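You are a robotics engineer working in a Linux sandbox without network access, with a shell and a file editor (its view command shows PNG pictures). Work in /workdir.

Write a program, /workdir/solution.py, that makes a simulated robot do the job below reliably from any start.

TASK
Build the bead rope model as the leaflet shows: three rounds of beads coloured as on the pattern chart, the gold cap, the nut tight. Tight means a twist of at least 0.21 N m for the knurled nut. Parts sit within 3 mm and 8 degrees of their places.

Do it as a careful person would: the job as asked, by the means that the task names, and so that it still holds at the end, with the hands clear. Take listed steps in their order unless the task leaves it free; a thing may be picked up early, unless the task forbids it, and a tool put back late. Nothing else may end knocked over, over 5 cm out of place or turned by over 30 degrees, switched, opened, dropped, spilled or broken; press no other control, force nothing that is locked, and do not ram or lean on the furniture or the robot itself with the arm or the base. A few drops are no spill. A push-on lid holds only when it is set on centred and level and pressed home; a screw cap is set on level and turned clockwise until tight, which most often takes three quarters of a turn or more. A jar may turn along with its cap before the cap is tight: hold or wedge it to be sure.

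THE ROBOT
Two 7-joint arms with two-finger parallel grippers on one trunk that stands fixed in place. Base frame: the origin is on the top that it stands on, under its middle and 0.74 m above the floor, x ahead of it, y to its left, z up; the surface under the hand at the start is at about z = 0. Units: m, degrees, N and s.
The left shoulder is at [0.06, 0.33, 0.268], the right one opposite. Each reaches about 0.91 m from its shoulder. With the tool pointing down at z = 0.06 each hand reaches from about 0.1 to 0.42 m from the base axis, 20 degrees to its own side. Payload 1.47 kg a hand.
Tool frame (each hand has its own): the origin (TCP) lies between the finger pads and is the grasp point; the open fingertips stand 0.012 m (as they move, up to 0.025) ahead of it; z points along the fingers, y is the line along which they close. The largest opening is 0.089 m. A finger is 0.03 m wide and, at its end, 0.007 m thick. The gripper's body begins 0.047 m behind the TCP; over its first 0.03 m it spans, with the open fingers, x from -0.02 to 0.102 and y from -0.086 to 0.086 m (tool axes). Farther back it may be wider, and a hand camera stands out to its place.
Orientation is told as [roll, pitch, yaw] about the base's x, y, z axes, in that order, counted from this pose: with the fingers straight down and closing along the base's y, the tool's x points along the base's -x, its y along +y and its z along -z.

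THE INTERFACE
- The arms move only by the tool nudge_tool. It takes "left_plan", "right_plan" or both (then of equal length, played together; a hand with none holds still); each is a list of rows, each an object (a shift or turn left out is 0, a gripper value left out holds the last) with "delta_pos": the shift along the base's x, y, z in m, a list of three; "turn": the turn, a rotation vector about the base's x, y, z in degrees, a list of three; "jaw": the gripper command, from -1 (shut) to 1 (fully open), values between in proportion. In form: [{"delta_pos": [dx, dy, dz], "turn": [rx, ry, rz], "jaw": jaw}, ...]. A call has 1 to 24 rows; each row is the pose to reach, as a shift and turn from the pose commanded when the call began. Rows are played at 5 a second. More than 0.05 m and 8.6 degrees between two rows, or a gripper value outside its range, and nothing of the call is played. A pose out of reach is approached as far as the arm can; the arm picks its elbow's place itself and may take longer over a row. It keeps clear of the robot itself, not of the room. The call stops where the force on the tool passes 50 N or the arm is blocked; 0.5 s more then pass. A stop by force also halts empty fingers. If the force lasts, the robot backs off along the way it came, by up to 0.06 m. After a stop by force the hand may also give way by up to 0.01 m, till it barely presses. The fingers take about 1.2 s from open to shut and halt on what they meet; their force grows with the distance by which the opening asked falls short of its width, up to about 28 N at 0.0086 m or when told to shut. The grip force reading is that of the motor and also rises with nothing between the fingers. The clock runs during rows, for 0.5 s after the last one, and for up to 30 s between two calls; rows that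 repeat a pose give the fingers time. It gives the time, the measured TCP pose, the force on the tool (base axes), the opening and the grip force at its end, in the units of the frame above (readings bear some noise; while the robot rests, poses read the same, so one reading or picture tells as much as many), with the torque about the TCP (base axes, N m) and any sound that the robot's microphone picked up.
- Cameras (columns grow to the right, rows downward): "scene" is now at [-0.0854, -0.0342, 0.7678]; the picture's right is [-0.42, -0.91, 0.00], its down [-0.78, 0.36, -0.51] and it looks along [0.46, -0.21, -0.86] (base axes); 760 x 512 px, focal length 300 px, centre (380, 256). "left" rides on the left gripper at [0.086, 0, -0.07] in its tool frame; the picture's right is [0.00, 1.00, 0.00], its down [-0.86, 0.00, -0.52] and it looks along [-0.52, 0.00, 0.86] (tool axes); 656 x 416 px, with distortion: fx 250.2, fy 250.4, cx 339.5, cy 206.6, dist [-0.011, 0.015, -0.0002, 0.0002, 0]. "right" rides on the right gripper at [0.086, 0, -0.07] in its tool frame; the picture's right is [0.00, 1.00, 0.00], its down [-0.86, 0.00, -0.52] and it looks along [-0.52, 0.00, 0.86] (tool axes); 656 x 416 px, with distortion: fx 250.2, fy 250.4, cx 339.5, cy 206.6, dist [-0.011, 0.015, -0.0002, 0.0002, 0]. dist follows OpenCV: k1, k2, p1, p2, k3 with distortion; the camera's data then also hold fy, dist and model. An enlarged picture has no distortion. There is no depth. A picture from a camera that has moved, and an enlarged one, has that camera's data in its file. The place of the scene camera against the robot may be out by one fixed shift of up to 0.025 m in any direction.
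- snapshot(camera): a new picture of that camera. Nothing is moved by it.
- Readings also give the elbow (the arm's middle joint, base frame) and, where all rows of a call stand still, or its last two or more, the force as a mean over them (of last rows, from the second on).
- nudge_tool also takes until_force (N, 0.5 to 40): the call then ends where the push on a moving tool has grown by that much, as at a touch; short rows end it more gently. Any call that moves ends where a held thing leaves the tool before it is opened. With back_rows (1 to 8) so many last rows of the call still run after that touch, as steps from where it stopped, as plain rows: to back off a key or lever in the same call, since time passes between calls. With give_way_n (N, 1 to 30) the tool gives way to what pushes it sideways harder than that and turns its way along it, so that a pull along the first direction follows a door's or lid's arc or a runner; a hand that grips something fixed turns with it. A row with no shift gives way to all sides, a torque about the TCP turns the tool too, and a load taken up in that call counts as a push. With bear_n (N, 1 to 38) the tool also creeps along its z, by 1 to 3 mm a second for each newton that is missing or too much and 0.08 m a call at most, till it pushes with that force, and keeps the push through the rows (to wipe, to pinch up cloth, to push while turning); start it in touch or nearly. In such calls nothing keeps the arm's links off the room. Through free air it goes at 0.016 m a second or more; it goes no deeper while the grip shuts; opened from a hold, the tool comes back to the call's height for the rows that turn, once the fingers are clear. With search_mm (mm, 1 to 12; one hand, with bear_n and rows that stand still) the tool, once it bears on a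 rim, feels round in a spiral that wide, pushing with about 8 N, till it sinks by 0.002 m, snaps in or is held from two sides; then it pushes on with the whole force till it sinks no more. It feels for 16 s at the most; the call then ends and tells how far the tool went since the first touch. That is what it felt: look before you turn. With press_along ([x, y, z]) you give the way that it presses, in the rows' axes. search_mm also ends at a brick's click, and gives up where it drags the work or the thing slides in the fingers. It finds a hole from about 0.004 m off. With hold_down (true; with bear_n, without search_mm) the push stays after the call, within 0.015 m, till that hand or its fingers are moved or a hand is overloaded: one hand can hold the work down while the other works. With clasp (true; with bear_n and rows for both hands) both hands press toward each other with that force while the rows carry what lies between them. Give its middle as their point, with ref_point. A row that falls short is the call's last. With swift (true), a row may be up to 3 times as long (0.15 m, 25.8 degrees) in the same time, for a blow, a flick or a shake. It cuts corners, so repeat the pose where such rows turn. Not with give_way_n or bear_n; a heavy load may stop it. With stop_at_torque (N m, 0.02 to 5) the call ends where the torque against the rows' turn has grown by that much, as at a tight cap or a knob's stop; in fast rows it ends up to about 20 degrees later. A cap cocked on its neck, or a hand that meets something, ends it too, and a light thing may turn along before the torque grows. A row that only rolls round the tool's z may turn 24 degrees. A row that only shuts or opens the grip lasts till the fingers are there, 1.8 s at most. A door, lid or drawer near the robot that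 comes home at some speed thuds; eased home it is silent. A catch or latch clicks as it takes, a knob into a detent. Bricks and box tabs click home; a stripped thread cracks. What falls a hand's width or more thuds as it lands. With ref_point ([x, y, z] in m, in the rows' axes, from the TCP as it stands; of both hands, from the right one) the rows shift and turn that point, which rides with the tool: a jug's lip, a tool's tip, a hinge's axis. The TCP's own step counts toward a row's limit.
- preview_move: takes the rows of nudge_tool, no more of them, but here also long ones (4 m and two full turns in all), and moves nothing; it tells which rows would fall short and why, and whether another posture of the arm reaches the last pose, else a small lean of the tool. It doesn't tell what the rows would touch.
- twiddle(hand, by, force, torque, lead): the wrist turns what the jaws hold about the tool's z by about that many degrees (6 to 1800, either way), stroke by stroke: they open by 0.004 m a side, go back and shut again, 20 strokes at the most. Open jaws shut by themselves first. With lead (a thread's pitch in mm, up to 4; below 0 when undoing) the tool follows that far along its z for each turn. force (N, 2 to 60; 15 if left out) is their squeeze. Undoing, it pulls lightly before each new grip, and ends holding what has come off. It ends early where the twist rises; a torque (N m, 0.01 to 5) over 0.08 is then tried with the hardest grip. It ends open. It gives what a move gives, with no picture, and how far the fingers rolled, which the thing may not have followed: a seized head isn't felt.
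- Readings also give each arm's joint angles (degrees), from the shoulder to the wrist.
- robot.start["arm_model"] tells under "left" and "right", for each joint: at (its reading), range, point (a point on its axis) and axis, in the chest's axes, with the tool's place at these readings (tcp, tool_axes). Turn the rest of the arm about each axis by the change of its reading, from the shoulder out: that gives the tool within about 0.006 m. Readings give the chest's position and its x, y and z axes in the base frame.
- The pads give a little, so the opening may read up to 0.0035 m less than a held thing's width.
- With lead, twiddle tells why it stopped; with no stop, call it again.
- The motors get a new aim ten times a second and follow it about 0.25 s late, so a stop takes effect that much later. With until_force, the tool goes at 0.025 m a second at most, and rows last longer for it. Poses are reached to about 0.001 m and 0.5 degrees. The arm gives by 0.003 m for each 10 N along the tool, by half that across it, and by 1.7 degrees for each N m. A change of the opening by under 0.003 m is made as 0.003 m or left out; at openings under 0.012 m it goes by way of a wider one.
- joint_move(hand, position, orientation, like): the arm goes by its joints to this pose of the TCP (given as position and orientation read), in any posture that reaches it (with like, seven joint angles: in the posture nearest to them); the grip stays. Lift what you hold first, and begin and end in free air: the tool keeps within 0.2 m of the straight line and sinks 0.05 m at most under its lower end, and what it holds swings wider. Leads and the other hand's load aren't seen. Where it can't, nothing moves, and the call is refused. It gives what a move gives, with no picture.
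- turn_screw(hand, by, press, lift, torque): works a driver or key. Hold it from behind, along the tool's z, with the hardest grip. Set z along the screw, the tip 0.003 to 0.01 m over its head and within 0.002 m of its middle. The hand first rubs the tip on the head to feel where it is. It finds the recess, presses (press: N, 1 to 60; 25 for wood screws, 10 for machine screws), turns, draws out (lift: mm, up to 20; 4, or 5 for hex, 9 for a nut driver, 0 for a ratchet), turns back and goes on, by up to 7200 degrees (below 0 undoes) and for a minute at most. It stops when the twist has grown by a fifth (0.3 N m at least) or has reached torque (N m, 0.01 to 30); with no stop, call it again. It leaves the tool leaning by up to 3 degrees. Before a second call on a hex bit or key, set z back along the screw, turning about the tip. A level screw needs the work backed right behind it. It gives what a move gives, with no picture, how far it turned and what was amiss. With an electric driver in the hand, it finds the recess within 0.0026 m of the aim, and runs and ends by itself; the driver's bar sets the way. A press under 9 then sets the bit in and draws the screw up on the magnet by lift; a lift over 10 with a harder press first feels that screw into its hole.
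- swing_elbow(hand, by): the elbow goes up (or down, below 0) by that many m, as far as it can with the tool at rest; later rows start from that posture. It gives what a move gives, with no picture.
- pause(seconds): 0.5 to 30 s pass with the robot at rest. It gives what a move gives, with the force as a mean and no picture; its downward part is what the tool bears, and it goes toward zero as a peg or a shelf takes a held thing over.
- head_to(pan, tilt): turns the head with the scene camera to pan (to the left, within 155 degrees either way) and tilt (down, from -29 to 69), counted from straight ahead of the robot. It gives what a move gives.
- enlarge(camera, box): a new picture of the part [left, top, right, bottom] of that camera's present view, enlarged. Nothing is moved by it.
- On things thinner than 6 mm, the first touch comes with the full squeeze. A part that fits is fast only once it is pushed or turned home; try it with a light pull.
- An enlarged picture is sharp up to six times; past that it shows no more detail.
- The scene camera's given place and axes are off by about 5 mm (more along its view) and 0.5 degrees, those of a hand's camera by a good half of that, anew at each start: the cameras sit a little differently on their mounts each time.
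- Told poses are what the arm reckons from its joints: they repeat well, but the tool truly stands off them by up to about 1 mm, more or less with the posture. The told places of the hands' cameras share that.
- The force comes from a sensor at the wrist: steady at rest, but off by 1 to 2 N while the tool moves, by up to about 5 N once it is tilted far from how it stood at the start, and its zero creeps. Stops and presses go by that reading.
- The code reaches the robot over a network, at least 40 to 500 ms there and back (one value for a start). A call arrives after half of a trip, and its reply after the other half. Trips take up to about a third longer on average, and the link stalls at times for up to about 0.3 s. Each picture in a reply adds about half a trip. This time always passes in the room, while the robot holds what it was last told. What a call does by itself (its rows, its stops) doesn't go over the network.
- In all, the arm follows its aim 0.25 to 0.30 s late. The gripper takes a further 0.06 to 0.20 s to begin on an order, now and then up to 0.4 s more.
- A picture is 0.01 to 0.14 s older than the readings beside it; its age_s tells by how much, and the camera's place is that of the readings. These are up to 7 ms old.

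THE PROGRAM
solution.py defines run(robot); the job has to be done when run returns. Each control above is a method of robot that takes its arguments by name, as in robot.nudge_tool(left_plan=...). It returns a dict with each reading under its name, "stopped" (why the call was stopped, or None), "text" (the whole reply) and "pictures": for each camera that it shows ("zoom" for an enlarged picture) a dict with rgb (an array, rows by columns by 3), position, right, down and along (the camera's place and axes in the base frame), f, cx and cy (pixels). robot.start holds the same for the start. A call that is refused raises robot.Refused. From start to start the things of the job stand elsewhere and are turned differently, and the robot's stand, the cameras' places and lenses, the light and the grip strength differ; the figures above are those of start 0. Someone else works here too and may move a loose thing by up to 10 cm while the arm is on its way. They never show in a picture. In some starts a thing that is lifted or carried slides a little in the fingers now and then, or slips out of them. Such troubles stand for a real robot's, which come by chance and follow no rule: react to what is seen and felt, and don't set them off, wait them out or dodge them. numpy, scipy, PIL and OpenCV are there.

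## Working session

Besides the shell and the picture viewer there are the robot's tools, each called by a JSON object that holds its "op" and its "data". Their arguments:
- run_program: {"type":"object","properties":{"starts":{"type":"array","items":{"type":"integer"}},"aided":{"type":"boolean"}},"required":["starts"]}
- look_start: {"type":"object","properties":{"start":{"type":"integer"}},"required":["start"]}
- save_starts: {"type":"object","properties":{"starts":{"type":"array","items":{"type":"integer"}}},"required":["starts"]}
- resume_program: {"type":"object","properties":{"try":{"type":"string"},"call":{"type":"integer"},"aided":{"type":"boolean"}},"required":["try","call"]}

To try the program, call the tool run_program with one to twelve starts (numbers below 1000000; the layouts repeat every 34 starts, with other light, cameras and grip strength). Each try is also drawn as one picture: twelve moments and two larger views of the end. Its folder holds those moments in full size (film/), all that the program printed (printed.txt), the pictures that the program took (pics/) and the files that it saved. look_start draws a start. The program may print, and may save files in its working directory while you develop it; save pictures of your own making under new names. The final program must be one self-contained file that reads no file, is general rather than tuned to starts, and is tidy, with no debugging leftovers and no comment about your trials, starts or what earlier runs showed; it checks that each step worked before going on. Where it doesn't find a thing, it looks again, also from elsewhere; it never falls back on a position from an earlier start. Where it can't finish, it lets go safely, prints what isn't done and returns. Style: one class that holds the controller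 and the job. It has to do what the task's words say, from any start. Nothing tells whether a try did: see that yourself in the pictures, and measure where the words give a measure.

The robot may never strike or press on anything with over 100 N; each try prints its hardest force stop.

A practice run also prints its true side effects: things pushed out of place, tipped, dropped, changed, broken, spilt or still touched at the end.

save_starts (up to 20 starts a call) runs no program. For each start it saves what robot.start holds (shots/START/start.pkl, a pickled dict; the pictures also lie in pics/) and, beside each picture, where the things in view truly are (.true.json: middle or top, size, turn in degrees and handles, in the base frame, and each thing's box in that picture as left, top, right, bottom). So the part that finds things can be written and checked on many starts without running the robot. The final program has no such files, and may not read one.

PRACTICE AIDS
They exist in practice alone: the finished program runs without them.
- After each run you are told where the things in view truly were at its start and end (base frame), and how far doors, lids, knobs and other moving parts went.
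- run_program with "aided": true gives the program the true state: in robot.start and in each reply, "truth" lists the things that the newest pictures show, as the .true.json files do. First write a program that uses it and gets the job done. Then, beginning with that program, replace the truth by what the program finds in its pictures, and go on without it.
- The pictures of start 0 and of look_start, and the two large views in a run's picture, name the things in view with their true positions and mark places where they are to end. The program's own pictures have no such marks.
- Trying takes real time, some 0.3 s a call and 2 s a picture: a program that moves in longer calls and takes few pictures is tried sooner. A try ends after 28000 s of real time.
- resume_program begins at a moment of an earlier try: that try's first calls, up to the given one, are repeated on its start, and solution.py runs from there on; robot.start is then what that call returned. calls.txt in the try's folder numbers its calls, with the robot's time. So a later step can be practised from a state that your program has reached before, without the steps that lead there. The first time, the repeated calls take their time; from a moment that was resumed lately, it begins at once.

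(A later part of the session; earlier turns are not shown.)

```bash
cd /workdir && sed -n 620,1150p solution.py
```

```text
    def detect(self, view):
        """The loose beads, the cap and the nut that a view shows. The dark nut isn't sought in the shade under the boards."""
        blind, shaded = self.blind_mask(view), self.blind_mask(view)
        for name in self.boards:
            self.paint(view, shaded, self.board_corners(name), 0.003)
        found = self.agreed([blob for kind, masks in self.masks(view).items() for mask in masks
                             for blob in self.blobs(view, kind, mask, shaded if kind == "nut" else blind)], 0.015)
        taken = [(self.shoulders["right"], 0.08), (np.zeros(2), 0.06)] + [(s.place[:2], 0.024) for s in found if s.kind != "nut"]
        if self.stand is not None:
            taken.append((self.stand[:2], STAND_RADIUS))
        return [seen for seen in found
                if seen.kind != "nut" or all(np.linalg.norm(seen.place[:2] - place) > gap for place, gap in taken)]

    @staticmethod
    def agreed(sightings, spread):
        """Groups sightings of the same kind and place; gives each group's mean, the best seen first."""
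        groups = []
        for seen in sorted(sightings, key=lambda s: s.range):
            group = next((g for g in groups if g[0].kind == seen.kind and np.linalg.norm(g[0].place - seen.place) < spread), None)
            if group is None:
                groups.append([seen])
            else:
                group.append(seen)
        things = [SimpleNamespace(kind=g[0].kind, axis=UP, votes=len(g), range=g[0].range,
                                  place=np.average([s.place for s in g], 0, [s.range ** -4 for s in g])) for g in groups]
        return sorted(things, key=lambda thing: (-thing.votes, thing.range))

    def spot_stand(self, views):
        """The middle of the wooden disc on the grey desk, roughly, or None. Once known, it is sought near its last place."""
        step = 0.004
        grid = np.stack(np.meshgrid(np.arange(0.05, 0.9, step), np.arange(-0.75, 0.3, step), [0.02], indexing="ij"), -1)[:, :, 0]
        offsets = np.arange(-23, 24) * step
        radius = np.hypot(*np.meshgrid(offsets, offsets))
        rim, beside = np.float32((radius > 0.046) & (radius < 0.066)), np.float32((radius > 0.072) & (radius < 0.09))
        wood, seen = np.zeros(grid.shape[:2], np.float32), np.zeros(grid.shape[:2], np.float32)
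        for view in views:
            blind = view.fingers.copy()
            for name in self.boards:
                self.paint(view, blind, self.board_corners(name), 0.003)
            pixels = self.project(view, grid).clip(-9, 9999)
            clear = self.unmasked(view, pixels, blind)
            seen += clear
            wood += clear * self.sample(np.float32(self.tinted(view.hsv, "wood")), pixels)
        shares = [cv2.filter2D(wood / np.maximum(seen, 1), -1, kernel / kernel.sum()) for kernel in (rim, beside)]
        match = shares[0] - shares[1]
        if self.stand is not None:
            match[np.linalg.norm(grid[..., :2] - self.stand[:2], axis=2) > 0.15] = 0
        best = np.unravel_index(match.argmax(), match.shape)
        return grid[best][:2] if match[best] > 0.3 else None

    # ------------------------------------------------------------------ fitting shapes to edges

    def outline(self, view, points, place, count=90, mount=None):
        """Evenly spread points on a convex solid's outline, in its own frame, with their outward normals in the picture."""
        pixels = self.project(view, place(points), mount)
        hull = cv2.convexHull(np.float32(pixels), returnPoints=False)[:, 0]
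        following = np.roll(hull, -1)
        sides = pixels[following] - pixels[hull]
        lengths = np.linalg.norm(sides, axis=1) + 1e-9
        ends = np.cumsum(lengths)
        along = (np.arange(count) + 0.5) / count * ends[-1]
        k = np.searchsorted(ends, along)
        share = ((ends[k] - along) / lengths[k])[:, None]
        normals = sides[k, ::-1] * [1, -1] / lengths[k, None]
        normals *= np.sign(((pixels[hull[k]] - pixels[hull].mean(0)) * normals).sum(1, keepdims=True))
        return points[hull[k]] * share + points[following[k]] * (1 - share), normals

    def edges(self, image, pixels, normals, reach, half=None, length=2.0):
        """Shift along each normal to the clearest edge, and its strength.

        A one-channel image must fall outwards; with half, a pair of edges that far to either side is sought.
        """
        extra = 1.0 if half is None else np.ceil(half.max()) + 1.0
        steps = np.arange(-np.ceil(reach) - extra, np.ceil(reach) + extra + 0.01, 0.5)
        beside = np.linspace(-length, length, 5)[:, None] * (normals[:, ::-1] * [1, -1])[:, None, None]
        profile = self.sample(image, pixels[:, None, None] + steps[:, None, None] * normals[:, None, None] + beside).mean(2)
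        slope = np.zeros_like(profile)
        slope[:, 2:-2] = profile[:, :-4] - profile[:, 4:] + profile[:, 1:-3] - profile[:, 3:-1]
        slope = np.linalg.norm(slope, axis=2) if slope.ndim == 3 else np.maximum(slope, 0)
        if half is not None:
            slope = np.array([np.sqrt(np.interp(steps - h, steps, s) * np.interp(steps + h, steps, s))
                              for s, h in zip(slope, half)])
        weighted = slope * np.where(np.abs(steps) <= reach, 1 - 0.3 * (steps / reach) ** 2, 0)
        k, rows = weighted.argmax(1).clip(1, len(steps) - 2), np.arange(len(pixels))
        before, peak, after = (slope[rows, k + d] for d in (-1, 0, 1))
        fine = np.clip(0.5 * (before - after) / np.minimum(before - 2 * peak + after, -1e-9), -1, 1)
        return steps[k] + 0.5 * fine, peak * ((peak >= before) & (peak >= after))

    def trace(self, view, image, points, normals, place, reach, mask, mount=None, half=None, least=0.03):
        """Matches model points with edges of the picture."""
        pixels = self.project(view, place(points), mount)
        keep = self.unmasked(view, pixels, mask)
        if not keep.any():
            return []
        points, normals, pixels = points[keep], normals[keep], pixels[keep]
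        shift, strength = self.edges(image, pixels, normals, reach, None if half is None else half[keep],
                                     2.0 if half is None else 4.0)
        return [SimpleNamespace(view=view, points=points, normals=normals, targets=pixels + shift[:, None] * normals,
                                strength=strength, weights=np.clip(strength / least - 1, 0, 2) / 2)]

    def fit(self, start, doubt, pose_of, traces_of, reaches):
        """Moves a model's parameters till its edges lie on the picture's; gives them and the share of edges that agree."""
        def misses(values, traces):
            place, mount = pose_of(values)
            return np.concatenate([((self.project(t.view, place(t.points), mount) - t.targets) * t.normals).sum(1)
                                   for t in traces])

        start, doubt = np.asarray(start, float), np.asarray(doubt, float)
        values = start.copy()
        for reach in reaches:
            traces = traces_of(values, reach)
            if not traces:
                return values, 0.0
            weights = np.concatenate([t.weights for t in traces])
            for _ in range(4):
                miss = misses(values, traces)
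                slopes = np.array([misses(values + step, traces) - miss for step in np.diag(doubt * 1e-3)]).T * 1e3
                trust = weights / (1 + (miss / (0.3 * reach)) ** 2)
                values = values - doubt * np.linalg.solve((slopes.T * trust) @ slopes + np.eye(len(values)),
                                                          (slopes.T * trust) @ miss + (values - start) / doubt)
        return values, float(np.mean((np.abs(misses(values, traces)) < 1.5) & (weights > 0)))

    @staticmethod
    def placing(origin, turn):
        """The map from a part's own frame to the base frame; turn is a rotation vector in degrees."""
        axes = Rotation.from_rotvec(turn, degrees=True).as_matrix()
        return lambda points: origin + points @ axes.T

    def stand_traces(self, view, place, reach, mount=None, rim=True, pins=True):
        """The edges of the stand's wooden disc and of its pins, as far as beads, pins and fingers leave them free."""
        feet, tops = np.vstack([PIN_RING * self.unit(np.arange(6) * 60.0), np.zeros(3)]), [PIN_TOP] * 6 + [ROD_TOP]
        columns = [(foot, 0.0045, top + 0.002) for foot, top in zip(place(feet), tops)]
        for foot, count in zip(place(feet), self.filled):
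            top = STAND_FLOOR + count * BEAD.height
            columns += [(foot, BEAD.radius + 0.001, top - 0.003), (foot, BEAD.radius - 0.003, top + 0.001)][:2 * count]
        eye, mask = self.camera(view, mount)[0], view.fingers.copy()
        if self.held is not None:
            self.paint(view, mask, self.held_points(view.tool, 0.002))
        if self.capped:
            self.paint(view, mask, place(self.solid(CAP.shape + CAP.rings, 24) + CAP_SEAT * UP), 0.003)

        def free(points):
            rays = place(points) - eye
            clear = np.ones(len(points), bool)
            for foot, radius, top in columns:
                nearest = rays[:, :2] @ (foot - eye)[:2] / ((rays[:, :2] ** 2).sum(1) + 1e-9)
                entry = (top - eye[2]) / rays[:, 2]
                passing = eye + np.minimum(np.maximum(nearest, entry), 1)[:, None] * rays
                own = (np.linalg.norm((rays + eye - foot)[:, :2], axis=1) < 1e-4) & (radius < 0.01)
                clear &= (entry > 1) | (np.linalg.norm((passing - foot)[:, :2], axis=1) > radius) | own
            return clear

        traces = []
        if rim:
            points, normals = self.outline(view, self.solid(STAND_SHAPE, 90), place, 120, mount)
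            keep = free(points)
            red, blue = view.rgb[..., 0], view.rgb[..., 2]
            image = view.rgb if reach < 3 else cv2.GaussianBlur(np.minimum((red - blue) / (red + blue + 0.03), 0.3), (0, 0), 1)
            traces += self.trace(view, image, points[keep], normals[keep], place, reach, mask, mount)
        if pins:
            points = np.array([foot + UP * z for foot, top in zip(feet, tops) for z in np.arange(top - 0.003, 0.045, -0.004)])
            points = points[free(points)]
            if len(points):
                along = self.project(view, place(points + 0.001 * UP), mount) - self.project(view, place(points), mount)
                normals = along[:, ::-1] * [1, -1] / (np.linalg.norm(along, axis=1, keepdims=True) + 1e-9)
                half = np.where(points[:, :2].any(1), PIN_RADIUS, ROD_RADIUS) * self.scale(view, place(points))
                traces += self.trace(view, view.rgb, points, normals, place, min(reach, 5), mask, mount, half)
        return traces

    def fit_stand(self, view, guess, turned=True):
        """The stand's [x, y, heading] in one close view, from a guess that is good to about 1 cm, or None.

        Unless it may have been turned, the guess's heading counts for more than a few glimpses of pins.
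        """
        def pose_of(values):
            return self.placing(values[[0, 1, 3]], UP * values[2]), None

        def rim(values, reach):
            return self.stand_traces(view, pose_of(values)[0], reach, pins=False)

        def whole(values, reach):
            return self.stand_traces(view, pose_of(values)[0], reach)

        def match(heading):
            place = self.placing(values[[0, 1, 3]], UP * heading)
            strengths = [t.strength for t in self.stand_traces(view, place, 1.5, rim=False)]
            return np.mean(np.minimum(strengths, 0.3)) if strengths else 0

        wide = 0.012 * self.scale(view, np.append(guess[:2], 0.02))
        lift = 0.0002 if self.calibrated else 0.005
        values, _ = self.fit(np.append(guess, 0), [0.02, 0.02, 1, lift], pose_of, rim, (wide, wide / 2, 5, 3))
        values[2] = max(guess[2] + np.arange(-30, 30, 1.5), key=match) if turned else guess[2]
        values, share = self.fit(values, [0.003, 0.003, 3 if turned else 0.3, lift], pose_of, whole, (4, 2.5, 2))
        return values[:3] if share > 0.5 else None

    def fit_mount(self, views, guesses):
        """The camera's shift and turn on its mount and the stand's pose, from views all round the stand, or None."""
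        def pose_of(values):
            return self.placing(values[:3] * [1, 1, 0], UP * values[2]), values[3:]

        def traces_of(values, reach):
            place, mount = pose_of(values)
            return [t for view in views for t in self.stand_traces(view, place, reach, mount, pins=reach < 6)]

        headings = np.array([guess[2] for guess in guesses])
        heading = headings[0] + np.median((headings - headings[0] + 30) % 60 - 30)
        start = np.concatenate([np.mean(guesses, 0)[:2], [heading], self.mount["right"]])
        values, share = self.fit(start, [0.01, 0.01, 5] + [0.003] * 3 + [0.006] * 3, pose_of, traces_of, (24, 12, 6, 4, 3, 2, 2))
        return (values[3:], values[:3]) if share > 0.6 else None

    def ring(self, view, radius, height, place, count=40):
        """Points on a circle about a part's axis, with their outward normals in the picture."""
        points = self.solid([(radius, height)], count)
        pixels = self.project(view, place(points))
        normals = (np.roll(pixels, -1, 0) - np.roll(pixels, 1, 0))[:, ::-1] * [1, -1]
        normals *= np.sign(((pixels - pixels.mean(0)) * normals).sum(1, keepdims=True))
        return points, normals / (np.linalg.norm(normals, axis=1, keepdims=True) + 1e-9)

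    def fit_part(self, view, kind, middle, axis, moves, doubt, reaches=(10, 6, 3, 2), mask=None):
        """A part's middle and axis in the base frame, from a guess, with the share of its edges that agree.

        The moves are the directions in which it may be shifted (three) and the lines about which it may be turned (two).
        """
        part, upright = PARTS[kind], Rotation.align_vectors([axis], [UP])[0]
        shade, body = np.log(view.rgb + 0.05) / 3, self.solid(part.shape, 48)
        mask = view.fingers if mask is None else mask

        def pose_of(values):
            turn = Rotation.from_rotvec(values[3:] @ moves[3:], degrees=True) * upright
            foot = middle + values[:3] @ moves[:3] - turn.apply(part.middle * UP)
            return self.placing(foot, turn.as_rotvec(degrees=True)), None

        def traces_of(values, reach):
            place = pose_of(values)[0]
            foot, top = place(np.array([0 * UP, part.height * UP]))
            faces = (self.camera(view)[0] - top) @ (top - foot) > 0.1 * part.height * np.linalg.norm(self.camera(view)[0] - top)
            lines = [self.outline(view, body, place, 50)] + [self.ring(view, *ring, place) for ring in part.rings if faces]
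            return [t for line in lines for t in self.trace(view, shade, *line, place, reach, mask)]

        values, share = self.fit(np.zeros(5), doubt, pose_of, traces_of, reaches)
        found, above = pose_of(values)[0](np.array([part.middle * UP, (part.middle + 1) * UP]))
< truncated lines 243-271 >
...sqrt(np.minimum(np.abs(self.sample(shade, pixels + step) - self.sample(shade, pixels - step)), 0.15)).mean(1)
        return SimpleNamespace(middle=middles[matches.argmax()], turn=turn, axis=turn.apply(UP), match=matches.max())

    def fit_nut(self, view, thing):
        """The dark nut on the desk, or None. Each way to rest is judged by the outline, the knurl's run and the black hole."""
        def likeness(fit):
            eye = self.camera(view)[0] - fit.middle
            eye = fit.turn.inv().apply(eye / np.linalg.norm(eye))
            seen = (side[1:] + side[:-1]) @ eye > 0.6 * NUT.radius
            pixels = self.project(view, fit.middle + fit.turn.apply(side.reshape(-1, 3)).reshape(side.shape))
            angles = 2 * np.arctan2(*np.diff(pixels, axis=0)[seen].T[::-1])
            knurl = -(self.sample(grain, pixels[1:][seen]) * np.column_stack([np.cos(angles), np.sin(angles)])).sum(1).mean()
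            darkness = level - self.sample(darkest, self.project(view, fit.middle - [0.9 * NUT.middle * fit.axis]))[0]
            return fit.match + 0.2 * knurl + 0.2 * np.clip(darkness + 0.6 * eye[2], -0.3, 0.3) * (eye[2] < -0.2)

        blur = 0.0002 * self.scale(view, thing.place)
        shade = cv2.GaussianBlur(np.log(view.hsv[..., 2] + 0.05), (0, 0), blur)
        dy, dx = np.gradient(shade - cv2.GaussianBlur(shade, (0, 0), 5 * blur))
        tensor = cv2.GaussianBlur(np.dstack([dx * dx - dy * dy, 2 * dx * dy, dx * dx + dy * dy]), (0, 0), 4 * blur)
        grain = tensor[..., :2] / (tensor[..., 2:] + 1e-12)
        darkest = cv2.erode(cv2.GaussianBlur(shade, (0, 0), 2 * blur), np.ones((int(9 * blur) + 1,) * 2, np.uint8))
        radii, heights = np.transpose(NUT.shape)
        side = np.array([self.solid([(np.interp(z, heights, radii), z - NUT.middle)], 48)
                         for z in np.arange(0.003, 0.023, 0.001)])
        rough = max((self.slide_nut(view, shade, thing.place, 90, heading, 0.011) for heading in range(0, 360, 60)),
                    key=lambda fit: fit.match).middle
        level = np.percentile(self.sample(shade, self.project(view, rough + self.solid([(0.005, 0), (0.01, 0)]))), 25)
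        best = max((self.slide_nut(view, shade, rough, tilt, heading, 0.004) for tilt in NUT_TILTS
                    for heading in range(0, 360, 8 if tilt % 180 else 360)), key=likeness)
        return best if best.match > 0.28 else None

    def fit_resting(self, view, thing):
        """A part on the desk, upright or else fallen over: its middle and axis, or None if the view doesn't show it."""
        def fallen(tilt, heading):
            axis = Rotation.from_euler("yz", [tilt, heading], degrees=True).apply(UP)
            moves = np.vstack([np.eye(3), UP, self.unit(heading + 90)])
            return self.fit_part(view, thing.kind, middle, axis, moves, [0.003, 0.003, 0.0002, 10, 5], (16, 10, 6, 3, 2))

        if thing.kind == "nut":
            return self.fit_nut(view, thing)
        part, moves = PARTS[thing.kind], np.eye(3)[[0, 1, 2, 0, 1]]
        middles = np.append(thing.place[:2], part.middle) + np.vstack([np.zeros(3), self.solid([(0.18 * part.radius, 0)], 6)])
        fit = max((self.fit_part(view, thing.kind, middle, UP, moves, [0.003, 0.003, 0.0003, 0.1, 0.1]) for middle in middles),
                  key=lambda other: other.share)
        if fit.share < 0.7 and thing.kind != "cap":
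            middle = self.on_level(view, self.project(view, fit.middle), part.radius - 0.001)
            others = [fallen(tilt, heading) for tilt in (56, 90) for heading in np.arange(0, 360, 20.0)]
            fit = max([fit, *others], key=lambda other: other.support + 5 * (other is fit))
        return fit if fit.share > 0.45 else None
    # ------------------------------------------------------------------ knowing where things are

    def still_needed(self, kind):
        """How many parts of this kind should lie on the desk."""
        if kind in COLOURS:
            count = sum(self.plan[level][pin] == kind for pin in range(6) for level in range(self.filled[pin], 3))
        else:
            count = not (self.capped if kind == "cap" else self.nut_on)
        return count - (self.held is not None and self.held.kind == kind)

    def of_kind(self, kind):
        return [thing for thing in self.things if thing.kind == kind]

    def missing(self):
        """Of how many loose parts the place isn't known."""
        return sum(max(self.still_needed(kind) - len(self.of_kind(kind)), 0) for kind in PARTS)

    def sweep(self, lookout):
        """Pictures taken all round from above this place."""
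        twists = np.linspace(25, 325, 6)[::1 if self.polar(self.pose())[3] < 175 else -1]
        poses = [np.array([*lookout, self.bearing(lookout) + twist, 0]) for twist in twists]
        opening = None if self.held else WIDEST_OPENING
        if self.boards:
            self.travel(poses[0])
        views = []
        for pose in poses:
            self.must(not self.go(pose, opening=opening), "the hand was stopped while looking round")
            views.append(self.look())
        return views

    def list_things(self, views):
        groups = self.agreed([blob for view in views for blob in self.detect(view)], 0.02)
        self.things = [thing for kind in PARTS
                       for thing in [g for g in groups if g.kind == kind and g.votes > 1][:self.still_needed(kind)]]
        self.visited += [thing.place[:2] for thing in self.things]

    def look_round(self, views=()):
        """Looks for the stand and the loose parts from one place after another, till all are found."""
        views = list(views)
        if views:
            self.list_things(views)
        over = [self.drawn_in(np.array([x, y, TRAVEL_HEIGHTS[2], 0, 0]))[:3] for x, y, _ in [self.stand, *self.boards.values()]]
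        for lookout in [LOOKOUTS[0], over[0], *LOOKOUTS[1:], *over[1:]]:
            if self.missing() or not views:
                views += self.sweep(lookout)
                self.follow_stand(views[-6:])
                self.list_things(views)
        self.not_found = self.missing()

    def follow_stand(self, views):
        """Takes up the stand's new place if these pictures show that it was moved."""
        place = self.spot_stand(views)
        if place is not None and np.linalg.norm(place - self.stand[:2]) > 0.02:
            self.stand[:2], self.stand_sure = place, False

    def notice(self):
        """Takes a picture and brings the places of the things near the hand up to date."""
        def near(thing, reach):
            return np.linalg.norm(thing.place[:2] - view.tool[0][:2]) < reach

        def gone(thing):
            pixels = self.project(view, thing.place + self.solid([(0.8 * PARTS[thing.kind].radius, 0)], 12))
            return (near(thing, 0.12) and self.unmasked(view, pixels, blind, 10).all()
                    and self.sample(np.float32(masks[thing.kind][-1]), pixels).mean() < 0.2)

        view = self.look()
        if view.tool[0][2] > ROD_TOP:
            self.follow_stand([view])
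        sightings = [seen for seen in self.detect(view) if near(seen, 0.2)]
        blind, masks, kept = self.blind_mask(view), self.masks(view), []
        self.paint(view, blind, self.stand_points())
        for thing in self.things:
            same = [seen for seen in sightings if seen.kind == thing.kind and np.linalg.norm(seen.place - thing.place) < 0.02]
            if same:
                thing.place = same[0].place
                sightings = [seen for seen in sightings if seen is not same[0]]
            if same or not gone(thing):
                kept.append(thing)
        self.things = kept
        for seen in sightings:
            if seen.kind in COLOURS or len(self.of_kind(seen.kind)) < self.still_needed(seen.kind):
                self.things.append(seen)

    def forget(self, thing):
        self.things = [other for other in self.things if other is not thing]

    def stand_points(self):
        return self.pin_foot(None) + self.solid([(STAND_RADIUS + 0.01, 0.015), (PIN_RING, PIN_TOP), (0.005, ROD_TOP)], 16)

    def above_stand(self, twist):
        """Goes above the stand, follows it if it was moved, and gives a close picture of it."""
        for _ in range(6):
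            self.travel(np.array([*self.stand[:2], VIEW_HEIGHT, self.bearing(self.stand) + twist, 0]))
            place = self.spot_stand([self.look()])
            if place is None:
                self.follow_stand(self.sweep(LOOKOUTS[0]))
                twist += 50 * np.sign(175 - twist)
                continue
            shift = np.linalg.norm(place - self.stand[:2])
            if shift > 0.009 or not self.stand_sure:
                self.stand[:2], self.stand_sure = place, False
            if shift < 0.015:
                return self.look_closely(self.stand_points())
        raise RuntimeError("the stand wasn't found")

    def track_stand(self, view):
        """Refines the stand's pose in a close view; tells whether the stand is still where it was."""
        stand = self.fit_stand(view, self.stand, turned=False)
        unmoved = stand is not None and np.linalg.norm(stand[:2] - self.stand[:2]) < 0.003
        self.stand, self.stand_sure = stand if unmoved else self.stand, self.stand_sure and unmoved
        return unmoved

    def colour_share(self, view, kind, middle):
        """The share of the upper side of an upright part at this place that shows the part's colour."""
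        radius, top = PARTS[kind].radius, PARTS[kind].shape[-1][1] - PARTS[kind].middle
        points = middle + self.solid([(0.55 * radius, top), (0.8 * radius, top - 0.005)], 16)
        hsv = self.sample(view.hsv, self.project(view, points))
        if kind == "nut":
            return np.mean(~self.tinted(hsv, "yellow") & (hsv[:, 2] < 0.6 * np.percentile(view.hsv[..., 2], 75)))
        return np.mean(self.tinted(hsv, "yellow" if kind == "cap" else kind))

    def measure_stand(self):
        """Finds the stand anew, from two sides that agree; the beads on it tell which pin is which."""
        def match(heading):
            self.stand = np.append(pose[:2], heading)
            return sum(self.colour_share(view, self.plan[count - 1][pin], self.bead_seat(pin, count - 1))
                       for pin, count in enumerate(self.filled) if count)

        before, poses, twist = self.stand.copy(), [], self.polar(self.pose())[3]
        for twist in sorted(np.arange(45, 330, 55), key=lambda other: abs(other - twist)):
            view = self.above_stand(twist)
            pose = self.fit_stand(view, np.append(self.stand[:2], before[2]))
            if pose is None:
                continue
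            pose[2] = max(pose[2] + np.arange(-180, 180, 60), key=lambda other: match(other) - abs(other - before[2]) / 600)
            self.stand = pose.copy()
            for other in poses:
                if (np.abs(pose - other) < [0.002, 0.002, 2.5 if min(self.filled) < 3 else 360]).all():
                    pose = (pose + other) / 2
                    self.stand, self.stand_sure = before if (np.abs(pose - before) < [0.001, 0.001, 1]).all() else pose, True
                    self.things = [thing for thing in self.things if np.linalg.norm(thing.place[:2] - pose[:2]) > STAND_RADIUS]
                    return
            poses.append(pose)
        raise RuntimeError("the stand couldn't be measured")

    def calibrate(self):
        """Measures how the camera sits on the hand, and the stand's pose, from four sides of the stand."""
        for attempt in range(4):
            views, guesses = [], []
            for twist in (np.arange(40, 311, 90) - 5 * attempt)[::1 if self.polar(self.pose())[3] < 175 else -1]:
                views.append(self.above_stand(twist))
                guesses.append(self.fit_stand(views[-1], self.stand))
            if all(guess is not None for guess in guesses) and np.ptp(guesses, axis=0)[:2].max() < 0.025:
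                result = self.fit_mount(views, guesses)
                if result is not None:
                    (self.mount["right"], self.stand), self.calibrated, self.stand_sure = result, True, True
                    return
        raise RuntimeError("the stand couldn't be measured")

    def study_chart(self, views):
        """Reads the chart from close in front of it."""
        dots = self.board_points(self.boards["chart"], CHART_DOTS.reshape(-1, 2))
        close = []
        for distance, side in ((0.15, 0), (0.18, -0.08), (0.2, 0.08)):
            place = (self.boards["chart"] * [1, 1, 0] + 0.39 * UP - distance * self.unit(self.boards["chart"][2] + 90)
                     + side * self.unit(self.boards["chart"][2]))
            poses = np.array([self.drawn_in(np.array([*place, self.bearing(place) + twist, 0])) for twist in TWISTS])
            sights = [self.view_from((pose[:3], self.axes_of(pose)), self.width()) for pose in poses]
            hidden = [(~self.unmasked(sight, self.project(sight, dots), sight.fingers, 15)).sum()
                      + np.linalg.norm(self.project(sight, dots) - sight.centre, axis=1).mean() / sight.f for sight in sights]
            self.travel(poses[np.argmin(hidden)])
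            close.append(self.look_closely(self.board_corners("chart")[:4]))
            pose = self.find_board("chart", views + close)
            self.boards["chart"] = self.boards["chart"] if pose is None else pose
            self.plan = self.read_chart(close)
            if self.plan is not None:
                return
        raise RuntimeError("the chart couldn't be read")

    def survey(self):
        """Finds the boards, the stand and the parts, and reads the chart."""
        self.must(not self.go(LEFT_PARKED, hand="left"), "the left hand was stopped on its way aside")
        views, place, self.stand = [], None, None
        lookouts, self.lookouts = self.lookouts, self.lookouts[1:] + self.lookouts[:1]
        for lookout in lookouts:
            views += self.sweep(lookout)
            boards = {name: self.find_board(name, views) for name in BOARDS}
            if all(pose is not None for pose in boards.values()):
                self.boards = boards
                place = self.spot_stand(views)
            if place is not None:
                break
        self.must(place is not None, "the leaflet, the chart or the stand wasn't found")
        self.stand = np.append(place, 0)
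        self.calibrate()
        pose = self.find_board("leaflet", views)
        self.boards["leaflet"] = self.boards["leaflet"] if pose is None else pose
        self.study_chart(views)
        self.stand[2] -= 60 * np.round((self.stand[2] - self.boards["chart"][2]) / 60)
        self.look_round(views)


    # ------------------------------------------------------------------ taking a part

    @staticmethod
    def must(condition, trouble):
        if not condition:
            raise RuntimeError(trouble)

    def has_lost(self):
        return self.held is not None and self.width() < GRIP_OPENING + 0.004
```

```bash
cd /workdir && sed -n 1150,1640p solution.py
```

```text
    def move(self, *ways, **options):
        """A move that has to end where it was sent, with whatever the hand holds."""
        stopped = self.go(*ways, **options)
        self.must(not self.has_lost(), "a part slipped out of the fingers")
        self.must(not stopped, f"the hand was stopped on its way: {stopped}")
        miss = self.pose() - ways[-1]
        self.must(np.linalg.norm(miss[:3]) < 0.008 and np.abs((miss[3:] + 180) % 360 - 180).max() < 5, "the arm fell short")

    def follow(self, ways, **options):
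        """Goes along a route, with the elbow set right at each of its raised poses."""
        self.must(ways is not None, "no free way was found")
        for way in ways:
            self.move(way, **options)
            self.right_posture()
            self.must(self.state["right_joint angles"][5] > 0, "the wrist has flipped over")

    def travel(self, goal):
        self.follow(self.route(goal, self.width()))
        self.move(goal)

    @staticmethod
    def lies(thing):
        return thing.axis[2] < 0.8

    def grip_poses(self, thing, yaws, grips, depth=0.005):
        """The workable poses that have a part between the fingertips; a grip is a pitch and an offset along the tool's x."""
        part, poses = PARTS[thing.kind], []
        middle = np.append(thing.place[:2], part.radius if self.lies(thing) else part.middle)
        for yaw, (pitch, offset) in product(yaws, grips):
            axes = self.axes_of([0, 0, 0, yaw, pitch])
            if middle[2] + (axes @ [-offset, 0, depth])[2] > 0.015 * abs(axes[2, 0]):
                poses.append([*(middle - axes @ [offset, 0, self.fingertip(part.width) - depth]), yaw, pitch])
        return self.workable(np.reshape(poses, (-1, 5)))

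    def grips(self, thing, offset):
        """Groups of poses for taking a part, from the best (upright, or so that it can be stood up) to the last resort."""
        yaws = self.bearing(thing.place) + TWISTS
        if self.lies(thing):
            ends = np.array([0, 180] if thing.kind in COLOURS and thing.axis[2] < 0.3 else [180])
            yield self.grip_poses(thing, np.degrees(np.arctan2(thing.axis[1], thing.axis[0])) + ends, [(-15, -0.007)])
        else:
            yield self.grip_poses(thing, yaws, [(0, offset)], PARTS[thing.kind].depth)
        for pitches in ((-2, 2), (-10, 10), (-20, 20), (-30, 30), (40, 50)):
            yield self.grip_poses(thing, yaws, [(pitch, -0.005 * np.sign(pitch)) for pitch in pitches])
        yield self.grip_poses(thing, yaws, list(product(range(-30, 51, 10), (-0.011, 0.011))))

    def plan_grip(self, things, offset, twist):
        """The one of these things that is easiest to take, with the grip's pose and the way there; None if there is none."""
        def effort(pose):
            sideways = self.axes_of(pose)[:, 2] @ self.unit(self.bearing(pose) + 90)
            return abs(self.polar(pose)[3] - twist) / 100 + 5 * np.linalg.norm(pose[:2] - self.stand[:2]) + 15 * abs(sideways)

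        for least, *groups in zip([0.003] * 6 + [0], *(self.grips(thing, offset) for thing in things)):
            options = []
            for thing, poses in zip(things, groups):
                gaps = self.clearance(poses, PARTS[thing.kind].width + SPARE_OPENING, self.obstacles(but=thing))
                options += [(effort(pose) - 1000 * min(gap, 0.012), thing, pose) for pose, gap in zip(poses, gaps) if gap > least]
            marks = list(self.grip_marks)
            for _, thing, pose in sorted(options, key=lambda option: option[0]):
                if sum((np.abs(pose - other) < [0.02, 0.02, 0.02, 25, 1]).all() for other in marks) > 1:
                    continue
                marks += [pose, pose]
                ways = self.route(pose + HOVER, PARTS[thing.kind].width + SPARE_OPENING)
                if ways is not None:
                    return thing, pose, ways
        return None

    def open_to_reach(self, thing, pose):
        """Tells whether the arm reaches a grip. Opened wider, the fingers are shorter and may go nearer to the robot."""
        ways, balls = [pose + HOVER, pose], self.obstacles(but=thing)
        if self.in_reach(ways):
            return True
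        for opening in (0.06, 0.075, WIDEST_OPENING):
            if self.clearance(self.path(ways, step=0.02), opening, balls).min() < 0.002:
                break
            self.set_opening(opening)
            if self.in_reach(ways):
                return True
        return False

    def take(self, kind, offset, twist):
        """Tries once to pick up a part of this kind; a part that isn't as expected is only noted.

        A grip gets a mark when the hand sets out for it and another when it is tried; two marks rule it out.
        """
        part = PARTS[kind]
        opening = part.width + SPARE_OPENING
        plan = self.plan_grip(self.of_kind(kind), offset, twist)
        if plan is None:
            self.things, self.grip_marks = [thing for thing in self.things if thing.kind != kind], []
            raise RuntimeError(f"no {kind} part was found within reach")
        thing, pose, ways = plan
        planned, axis = thing.place, thing.axis

        def unchanged():
            self.notice()
            return (self.stand_sure and any(other is thing for other in self.things)
                    and np.linalg.norm(thing.place - planned) < 0.004 + 0.3 * part.radius
                    and self.clearance([pose], opening, self.obstacles(but=thing))[0] > 0)

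        self.grip_marks.append(pose)
        self.follow(ways, opening=opening)
        if not unchanged():
            return
        self.grip_marks.append(pose)
        if not self.open_to_reach(thing, pose):
            return
        opening = self.width()
        self.move(pose + HOVER)
        if not unchanged():
            self.grip_marks.pop()
            return
        fit = self.fit_resting(self.look_closely(thing.place + self.solid([(part.radius + 0.025, 0)], 12)), thing)
        if fit is None:
            self.forget(thing)
            return
        thing.place, thing.axis = np.append(fit.middle[:2], BLOB_HEIGHT), fit.axis
        if (fit.axis @ axis if kind == "nut" else abs(fit.axis @ axis)) < 0.92:
            return
        pose = pose + np.append(thing.place - planned, [0, 0])
        self.move(pose + HOVER / 2)
        self.go(pose, step=0.004, until_force=6)
        if self.pose()[2] < pose[2] + 0.003:
            self.set_opening(GRIP_OPENING)
        if not (part.height if self.lies(thing) else part.width) - 0.004 < self.width() < part.width + 0.004:
            self.set_opening(opening)
            self.move(pose + HOVER)
            return
        place, axes = self.tool()
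        axis = fit.axis @ axes
        self.held = SimpleNamespace(kind=kind, middle=(fit.middle - place) @ axes * [1, 0, 1],
                                    axis=-axis if kind in COLOURS and 0.4 * axis[0] < axis[2] else axis)
        self.forget(thing)
        self.grip_marks = []
        self.move(pose - np.append(HOVER[2] * axes[:, 2], [0, 0]))

    # ------------------------------------------------------------------ a part in the hand

    def held_points(self, tool, margin):
        """Points round the held part, in the base frame."""
        part, (place, axes) = PARTS[self.held.kind], tool
        turn = Rotation.align_vectors([self.held.axis], [UP])[0]
        points = self.solid(part.shape + part.rings, 16) - part.middle * UP
        points *= 1 + margin / np.linalg.norm(points, axis=1, keepdims=True)
        return place + (self.held.middle + turn.apply(points)) @ axes.T

    @staticmethod
    def upright_pitch(held):
        return np.degrees(np.arctan2(held.axis[0], -held.axis[2]))

    def is_askew(self, held):
        """Tells whether a part sits too askew in the hand to be put on the stand."""
        return abs(self.upright_pitch(held)) > 13 or abs(held.axis[1]) > 0.1

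    def held_pose(self, held, foot, yaw, pitch=None):
        """The pose at this yaw that has the held part upright with its foot at this place."""
        pose = np.array([0, 0, 0, yaw, self.upright_pitch(held) if pitch is None else pitch])
        pose[:3] = foot + PARTS[held.kind].middle * UP - self.axes_of(pose) @ held.middle
        return pose

    def held_foot(self):
        place, axes = self.tool()
        return place + axes @ (self.held.middle - PARTS[self.held.kind].middle * self.held.axis)

    def let_go(self, spare):
        self.set_opening(self.width() + spare)
        self.held = None

    def plan_rest(self):
        """A pose that sets the held part on a free spot of the desk, as nearly upright as the grip allows."""
        part, balls, pitch = PARTS[self.held.kind], self.obstacles(), self.upright_pitch(self.held)
        spots = self.pin_foot(None) + self.solid([(radius, 0) for radius in np.arange(0.13, 0.3, 0.02)], 40)
        sides = ConvexHull(self.visited + [self.stand[:2]]).equations
        spots = spots[(spots[:, :2] @ sides[:, :2].T + sides[:, 2]).max(1) < 0.02]
        room = (np.linalg.norm(spots[:, None] + BLOB_HEIGHT * UP - balls[:, :3], axis=2) - balls[:, 3]).min(1) - part.radius
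        spots = spots[np.argsort(np.abs(self.polar_radius(spots) - 0.45) / 10 - np.minimum(room, 0.05))[:12]]
        tilts = [np.clip(pitch, -30, 63), *range(-24, 57, 8)] if abs(self.held.axis[1]) < 0.5 else [0]
        for tilt in sorted(tilts, key=lambda other: -np.cos(np.radians(other - pitch))):
            poses = self.workable(np.array([self.held_pose(self.held, spot, self.bearing(spot) + twist, tilt)
                                            for spot in spots for twist in TWISTS[1::3]]))
            gaps = self.clearance(poses, part.width + SPARE_OPENING, balls, load=True)
            costs = np.abs([self.polar(pose)[3] - 180 for pose in poses]) / 1e5 - gaps
            for k in np.argsort(costs)[:8]:
                if gaps[k] > 0.005 and self.route(poses[k] + HOVER, self.width()) is not None:
                    return poses[k]
        raise RuntimeError("no free spot was found to put a part down")

    def put_down(self):
        """Puts the held part on the desk, to be gripped anew."""
        pose = self.plan_rest()
        self.travel(pose + HOVER)
        self.move(pose + HOVER / 2)
        self.go(pose - 0.1 * HOVER, step=0.003, until_force=3)
        place, axes = self.tool()
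        place = np.append((place + axes @ self.held.middle)[:2], BLOB_HEIGHT)
        self.things.append(SimpleNamespace(kind=self.held.kind, place=place, axis=UP))
        self.let_go(SPARE_OPENING)
        self.move(self.pose() + HOVER)

    # ------------------------------------------------------------------ putting a part on the stand

    def deepest(self, held, pin, yaw):
        """How low the foot of a held bead can go along its pin at this yaw, with the fingers clear of the other pins."""
        heights = np.arange(PIN_TOP + 0.005, PIN_TOP - 0.0201, -0.001)
        poses = self.held_pose(held, self.pin_foot(pin), yaw) + heights[:, None] * [0, 0, 1, 0, 0]
        gaps = self.clearance(poses, BEAD.width + 0.004, np.vstack([self.stand_balls(), self.room_balls()]))
        return heights[max(np.cumprod(gaps > 0.001).sum() - 1, 0)]

    def next_yaw(self, yaws):
        """The first of these yaws over the stand that hasn't had its two tries in the present step."""
        tries = (np.abs((np.subtract.outer(yaws, self.tried_yaws) + 180) % 360 - 180) < 12).sum(1)
        return yaws[np.argmin(tries // 2)]

    def plan_seat(self, held, pin):
        """The yaw at which a bead can be lowered farthest along its pin."""
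        inward = self.stand[2] + 60.0 * pin + 180
        yaws = inward + np.concatenate([np.arange(-30, 31, 5.0), np.arange(150, 211, 5.0)])
        yaws = self.workable(np.array([self.held_pose(held, self.pin_foot(pin), yaw) for yaw in yaws]))[:, 3]
        self.must(len(yaws), "a pin is out of reach")
        return self.next_yaw(sorted(yaws, key=lambda yaw: max(self.deepest(held, pin, yaw), PIN_TOP - 0.015)
                                    + 1e-5 * abs(yaw - inward) + 1e-4 * abs((yaw - inward + 90) % 180 - 90)))

    def line_up(self, pin, yaw):
        """Brings the held part just over a pin, by eye; tells whether that worked."""
        top = ROD_TOP if pin is None else PIN_TOP
        self.tried_yaws.append(yaw)
        self.travel(self.held_pose(self.held, self.pin_foot(pin) + (ROD_TOP + 0.025) * UP, yaw))
        for _ in range(5):
            view = self.look_closely(np.vstack([self.stand_points(), self.held_points(self.tool(), 0.008)]))
            self.must(not self.has_lost(), "a part slipped out of the fingers")
            held = self.fit_held(view)
            self.held = held or self.held
            if not self.track_stand(view):
                return False
            if held is None or self.is_askew(held):
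                self.put_down()
                return False
            pose = self.held_pose(held, self.pin_foot(pin) + (top + 0.005) * UP, yaw)
            close = (np.abs(pose - self.pose())[:3] < [0.003, 0.003, 0.006]).all()
            if pose[2] < self.pose()[2] - 0.01:
                self.move(self.raised(pose, self.pose()[2]))
                self.move(pose, step=0.005, until_force=6)
            self.settle(pose)
            if close:
                return True
        return False

    def lower(self, pin, yaw, height, force):
        """Lowers the held part along a pin till its foot is at this height or it is stopped; gives the height reached."""
        self.go(self.held_pose(self.held, self.pin_foot(pin) + height * UP, yaw), step=0.003, until_force=force)
        return self.held_foot()[2]

    def seen_at(self, kind, middle, view):
        """Tells whether a part of this kind shows in the view, upright with its middle at this place."""
        fit = self.fit_part(view, kind, middle, UP, np.eye(3)[[0, 1, 2, 0, 1]], [0.001, 0.001, 0.001, 2, 2], (6, 3, 2))
        return bool(fit.share > 0.4 and self.colour_share(view, kind, middle) > 0.55
                    and np.linalg.norm(fit.middle - middle) < 0.004 and fit.axis[2] > np.cos(np.radians(7)))

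    def confirm(self, test):
        """Looks at the stand from above, from one side after another, till a view passes the test."""
        twist = self.polar(self.pose())[3]
        for turn in (0, 60, 120):
            if turn or np.linalg.norm(self.pose()[:3] - np.append(self.stand[:2], VIEW_HEIGHT)) > 0.06:
                view = self.above_stand(twist + turn * np.sign(175 - twist))
            else:
                view = self.look_closely(self.stand_points())
            if self.track_stand(view) and test(view):
                return True
        return False

    def check_bead(self, pin):
        """Counts the next bead of a pin as put on if it shows there."""
        level = self.filled[pin]
        self.filled[pin] += self.confirm(lambda view: self.seen_at(self.plan[level][pin], self.bead_seat(pin, level), view))

    def check_cap(self):
        self.capped = True
        self.capped = self.confirm(lambda view: self.seen_at("cap", self.pin_foot(None) + (CAP_SEAT + CAP.middle) * UP, view))

    def check_nut(self):
        """Looks for the nut on the rod: on the cap if it was run down, else anywhere along the thread."""
        heights = NUT_SEAT + NUT.middle + np.array([0] if self.snug else [0.005, 0.001])
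        self.nut_on = self.confirm(lambda view: any(self.seen_at("nut", self.pin_foot(None) + z * UP, view) for z in heights))
        self.snug = self.snug and self.nut_on

    def thread_bead(self, pin):
        """Tries once to put the held bead on its pin."""
        yaw = self.plan_seat(self.held, pin)
        if not self.line_up(pin, yaw):
            return
        goal = min(self.deepest(self.held, pin, yaw), PIN_TOP - 0.006)
        entered = self.lower(pin, yaw, goal, 4) < PIN_TOP - 0.004
        if entered or self.has_lost():
            self.let_go(0.005)
        self.move(self.raised(self.pose(), 0.18), step=0.02)
        if self.held is None:
            self.check_bead(pin)
        else:
            self.stand_sure = False

    def put_cap(self):
        """Tries once to put the held cap on the centre rod."""
        yaw = self.next_yaw(self.bearing(self.stand) + np.array([90, 130, 170]))
        if not self.line_up(None, yaw):
            return
        if self.lower(None, yaw, CAP_SEAT - 0.004, 4) < CAP_SEAT + 0.004 or self.has_lost():
            self.let_go(0.01)
        self.move(self.raised(self.pose(), VIEW_HEIGHT), step=0.02)
        if self.held is None:
            self.check_cap()

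    # ------------------------------------------------------------------ the nut

    def turn_nut(self, degrees, rest):
        """Turns the gripped nut clockwise about the rod, pressing on it so that the stand keeps still; gives the torque felt.

        The hand yields to sideways forces; rest is the reading from before the nut bore on anything.
        """
        rod = (self.pin_foot(None) - self.tool()[0]) * [1, 1, 0]
        shift = 0.00012 * np.subtract(self.state["right_wrist_force"], rest["right_wrist_force"]) * [1, 1, 0]
        rows = [{"turn": [0, 0, -angle], "delta_pos": shift.tolist()} for angle in range(5, degrees + 1, 5)]
        reply = self.order("nudge_tool", right_plan=rows, ref_point=rod.tolist(), bear_n=NUT_PRESS)
        self.must(not reply["stopped"], f"the hand was stopped while turning the nut: {reply['stopped']}")
        return reply["right_ft_torque"][2] - rest["right_ft_torque"][2]

    def leave_nut(self):
        self.set_opening(NUT.width + 0.012)
        self.move(self.raised(self.pose(), VIEW_HEIGHT), step=0.02)
        self.right_posture()
        self.check_nut()

    def put_nut(self):
        """Tries once to set the held nut on the rod and to start it on the thread."""
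        yaw = self.next_yaw(self.bearing(self.stand) + np.array([270, 235, 200]))
        if not self.line_up(None, yaw):
            return
        rest = dict(self.state)
        if self.lower(None, yaw, NUT_SEAT - 0.003, 4) < ROD_TOP - 0.0015 and not self.has_lost():
            self.held, self.nut_on = None, True
            self.turn_nut(90, rest)
            self.leave_nut()
        else:
            self.move(self.raised(self.pose(), VIEW_HEIGHT), step=0.02)
            self.put_down()

    def grip_nut(self):
        """Grips the nut on the rod from above; gives the reading from just before."""
        yaw = self.next_yaw(self.bearing(self.stand) + NUT_TWISTS)
        self.tried_yaws.append(yaw)
        self.travel(np.array([*self.stand[:2], VIEW_HEIGHT, yaw, 0]))
        self.must(self.track_stand(self.look_closely(self.stand_points())), "the stand isn't where it was")
        pose = np.array([*self.stand[:2], NUT_GRIP, yaw, 0])
        self.move(pose + HOVER / 2, opening=NUT.width + 0.01)
        self.move(pose, step=0.005, until_force=6)
        self.must(not self.settle(pose), "the hand was stopped at the nut")
        rest = self.order("pause", seconds=0.5)
        self.set_opening(GRIP_OPENING)
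        self.must(abs(self.width() - NUT.width) < 0.004, "the nut isn't between the fingers")
        self.tried_yaws.pop()
        return rest

    def run_down_nut(self):
        """Spins the nut down the thread for some turns, or till it is snug."""
        self.grip_nut()
        self.snug = bool(self.order("twiddle", hand="right", by=1800, force=15, torque=0.07, lead=1)["stopped"])
        self.leave_nut()

    def tighten_nut(self):
        """Turns the snug nut on in short steps, till it has borne an ample torque or the pads slide off."""
        rest = self.grip_nut()
        for _ in range(int(self.polar(self.pose())[3] - 5) // 25):
            if self.pose()[2] < NUT_GRIP - 0.005 or self.nut_bore(AMPLE_TORQUE, 3):
                break
            self.torques.append(self.turn_nut(25, rest))
        self.leave_nut()

    def nut_bore(self, torque, times):
        return sum(felt >= torque for felt in self.torques) >= times

    def is_tight(self):
        """Tells whether the nut has borne an ample torque or, in many steps, at least a sufficient one."""
        return self.snug and (self.nut_bore(AMPLE_TORQUE, 3) or len(self.torques) >= 15 and self.nut_bore(TIGHT_TORQUE, 3))

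    # ------------------------------------------------------------------ the job

    def fetch(self, kind, pin):
        """Tries once to pick up a part, with the grip that suits its place on the stand."""
        offset, twist = 0.0, 180.0
        if pin is not None:
            depth = self.fingertip(BEAD.width) - BEAD.depth
            yaw = self.plan_seat(SimpleNamespace(kind=kind, middle=np.array([-0.002, 0, depth]), axis=-UP), pin)
            offset = 0.005 * np.sign(self.unit(yaw) @ (self.pin_foot(pin) - self.pin_foot(None)))
            twist = (yaw - self.bearing(self.stand)) % 360
        self.take(kind, offset, twist)

    def add(self, kind, pin, put_on, check):
        """Tries once to fetch a part and to put it on. One that is missing on the desk is also sought on the stand."""
        if self.held is None:
            if self.missing() > self.not_found or not self.of_kind(kind):
                self.look_round()
            needed = self.still_needed(kind)
            if len(self.of_kind(kind)) < needed:
                check()
            if self.still_needed(kind) == needed and self.stand_sure:
                self.fetch(kind, pin)
        if self.held is not None and self.is_askew(self.held):
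            self.put_down()
        elif self.held is not None:
            put_on()

    def fasten_nut(self):
        """Takes the nut one stage farther."""
        if not self.nut_on:
            self.torques = []
            self.add("nut", None, self.put_nut, self.check_nut)
        elif not self.snug:
            self.run_down_nut()
        else:
            self.tighten_nut()

    def recover(self):
        """Gets the hand clear after a mishap and looks at what lies under it."""
        if self.has_lost() or self.nut_on:
            self.let_go(0.03)
        self.go(self.raised(self.pose(), max(self.pose()[2], VIEW_HEIGHT)), step=0.02)
        if self.plan is not None:
            self.notice()
        if self.is_wound_up():
            self.unwind()

    def persist(self, step, done, tries=16):
        """Repeats a step, recovering from each mishap, till it is seen to be done; tells whether it is."""
        troubles, troubled, self.tried_yaws = [], False, []
        for _ in range(tries):
            try:
                if troubled:
                    troubled = False
                    self.recover()
                if self.plan is not None and not self.stand_sure:
                    self.measure_stand()
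                if not done():
                    step()
                if done():
                    return True
            except (RuntimeError, ValueError, self.robot.Refused) as trouble:
                troubles, troubled = troubles + [str(trouble)], True
                if troubles.count(str(trouble)) > 5:
                    break
                print(f"Trying again: {trouble}")
        return False

    def build(self):
        """Takes the leaflet's steps in their order, up to the first that can't be done."""
        if not self.persist(self.survey, lambda: self.plan is not None, tries=3):
            return
        for level, pin in product(range(3), (0, 2, 4, 1, 3, 5)):
            step = partial(self.add, self.plan[level][pin], pin, partial(self.thread_bead, pin), partial(self.check_bead, pin))
            if not self.persist(step, lambda: self.filled[pin] > level):
                return
        if self.persist(partial(self.add, "cap", None, self.put_cap, self.check_cap), lambda: self.capped):
            self.persist(self.fasten_nut, self.is_tight, tries=24)

    def finish(self):
        """Puts down what the hand may still hold, lifts it clear and tells what isn't done."""
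        def lift_clear():
            self.recover()
            if self.held is not None:
                self.put_down()
            self.go(self.raised(self.pose(), max(self.pose()[2], TRAVEL_HEIGHTS[2])))

        self.stand_sure = True
        self.persist(lift_clear, lambda: self.held is None and self.pose()[2] > TRAVEL_HEIGHTS[1], tries=4)
        steps = {f"round {level + 1} of the beads": min(self.filled) > level for level in range(3)}
        steps.update({"the gold cap": self.capped, "the nut on the rod": self.nut_on, "the nut tight": self.is_tight()})
        missing = [name for name, done in steps.items() if not done]
        if missing:
            print("Not done: " + ", ".join(missing))
        else:
            print(f"The bead rope model is built and its nut is tight: it bore {max(self.torques):.2f} N m.")


def run(robot):
    job = BeadRope(robot)
    job.build()
    job.finish()
```

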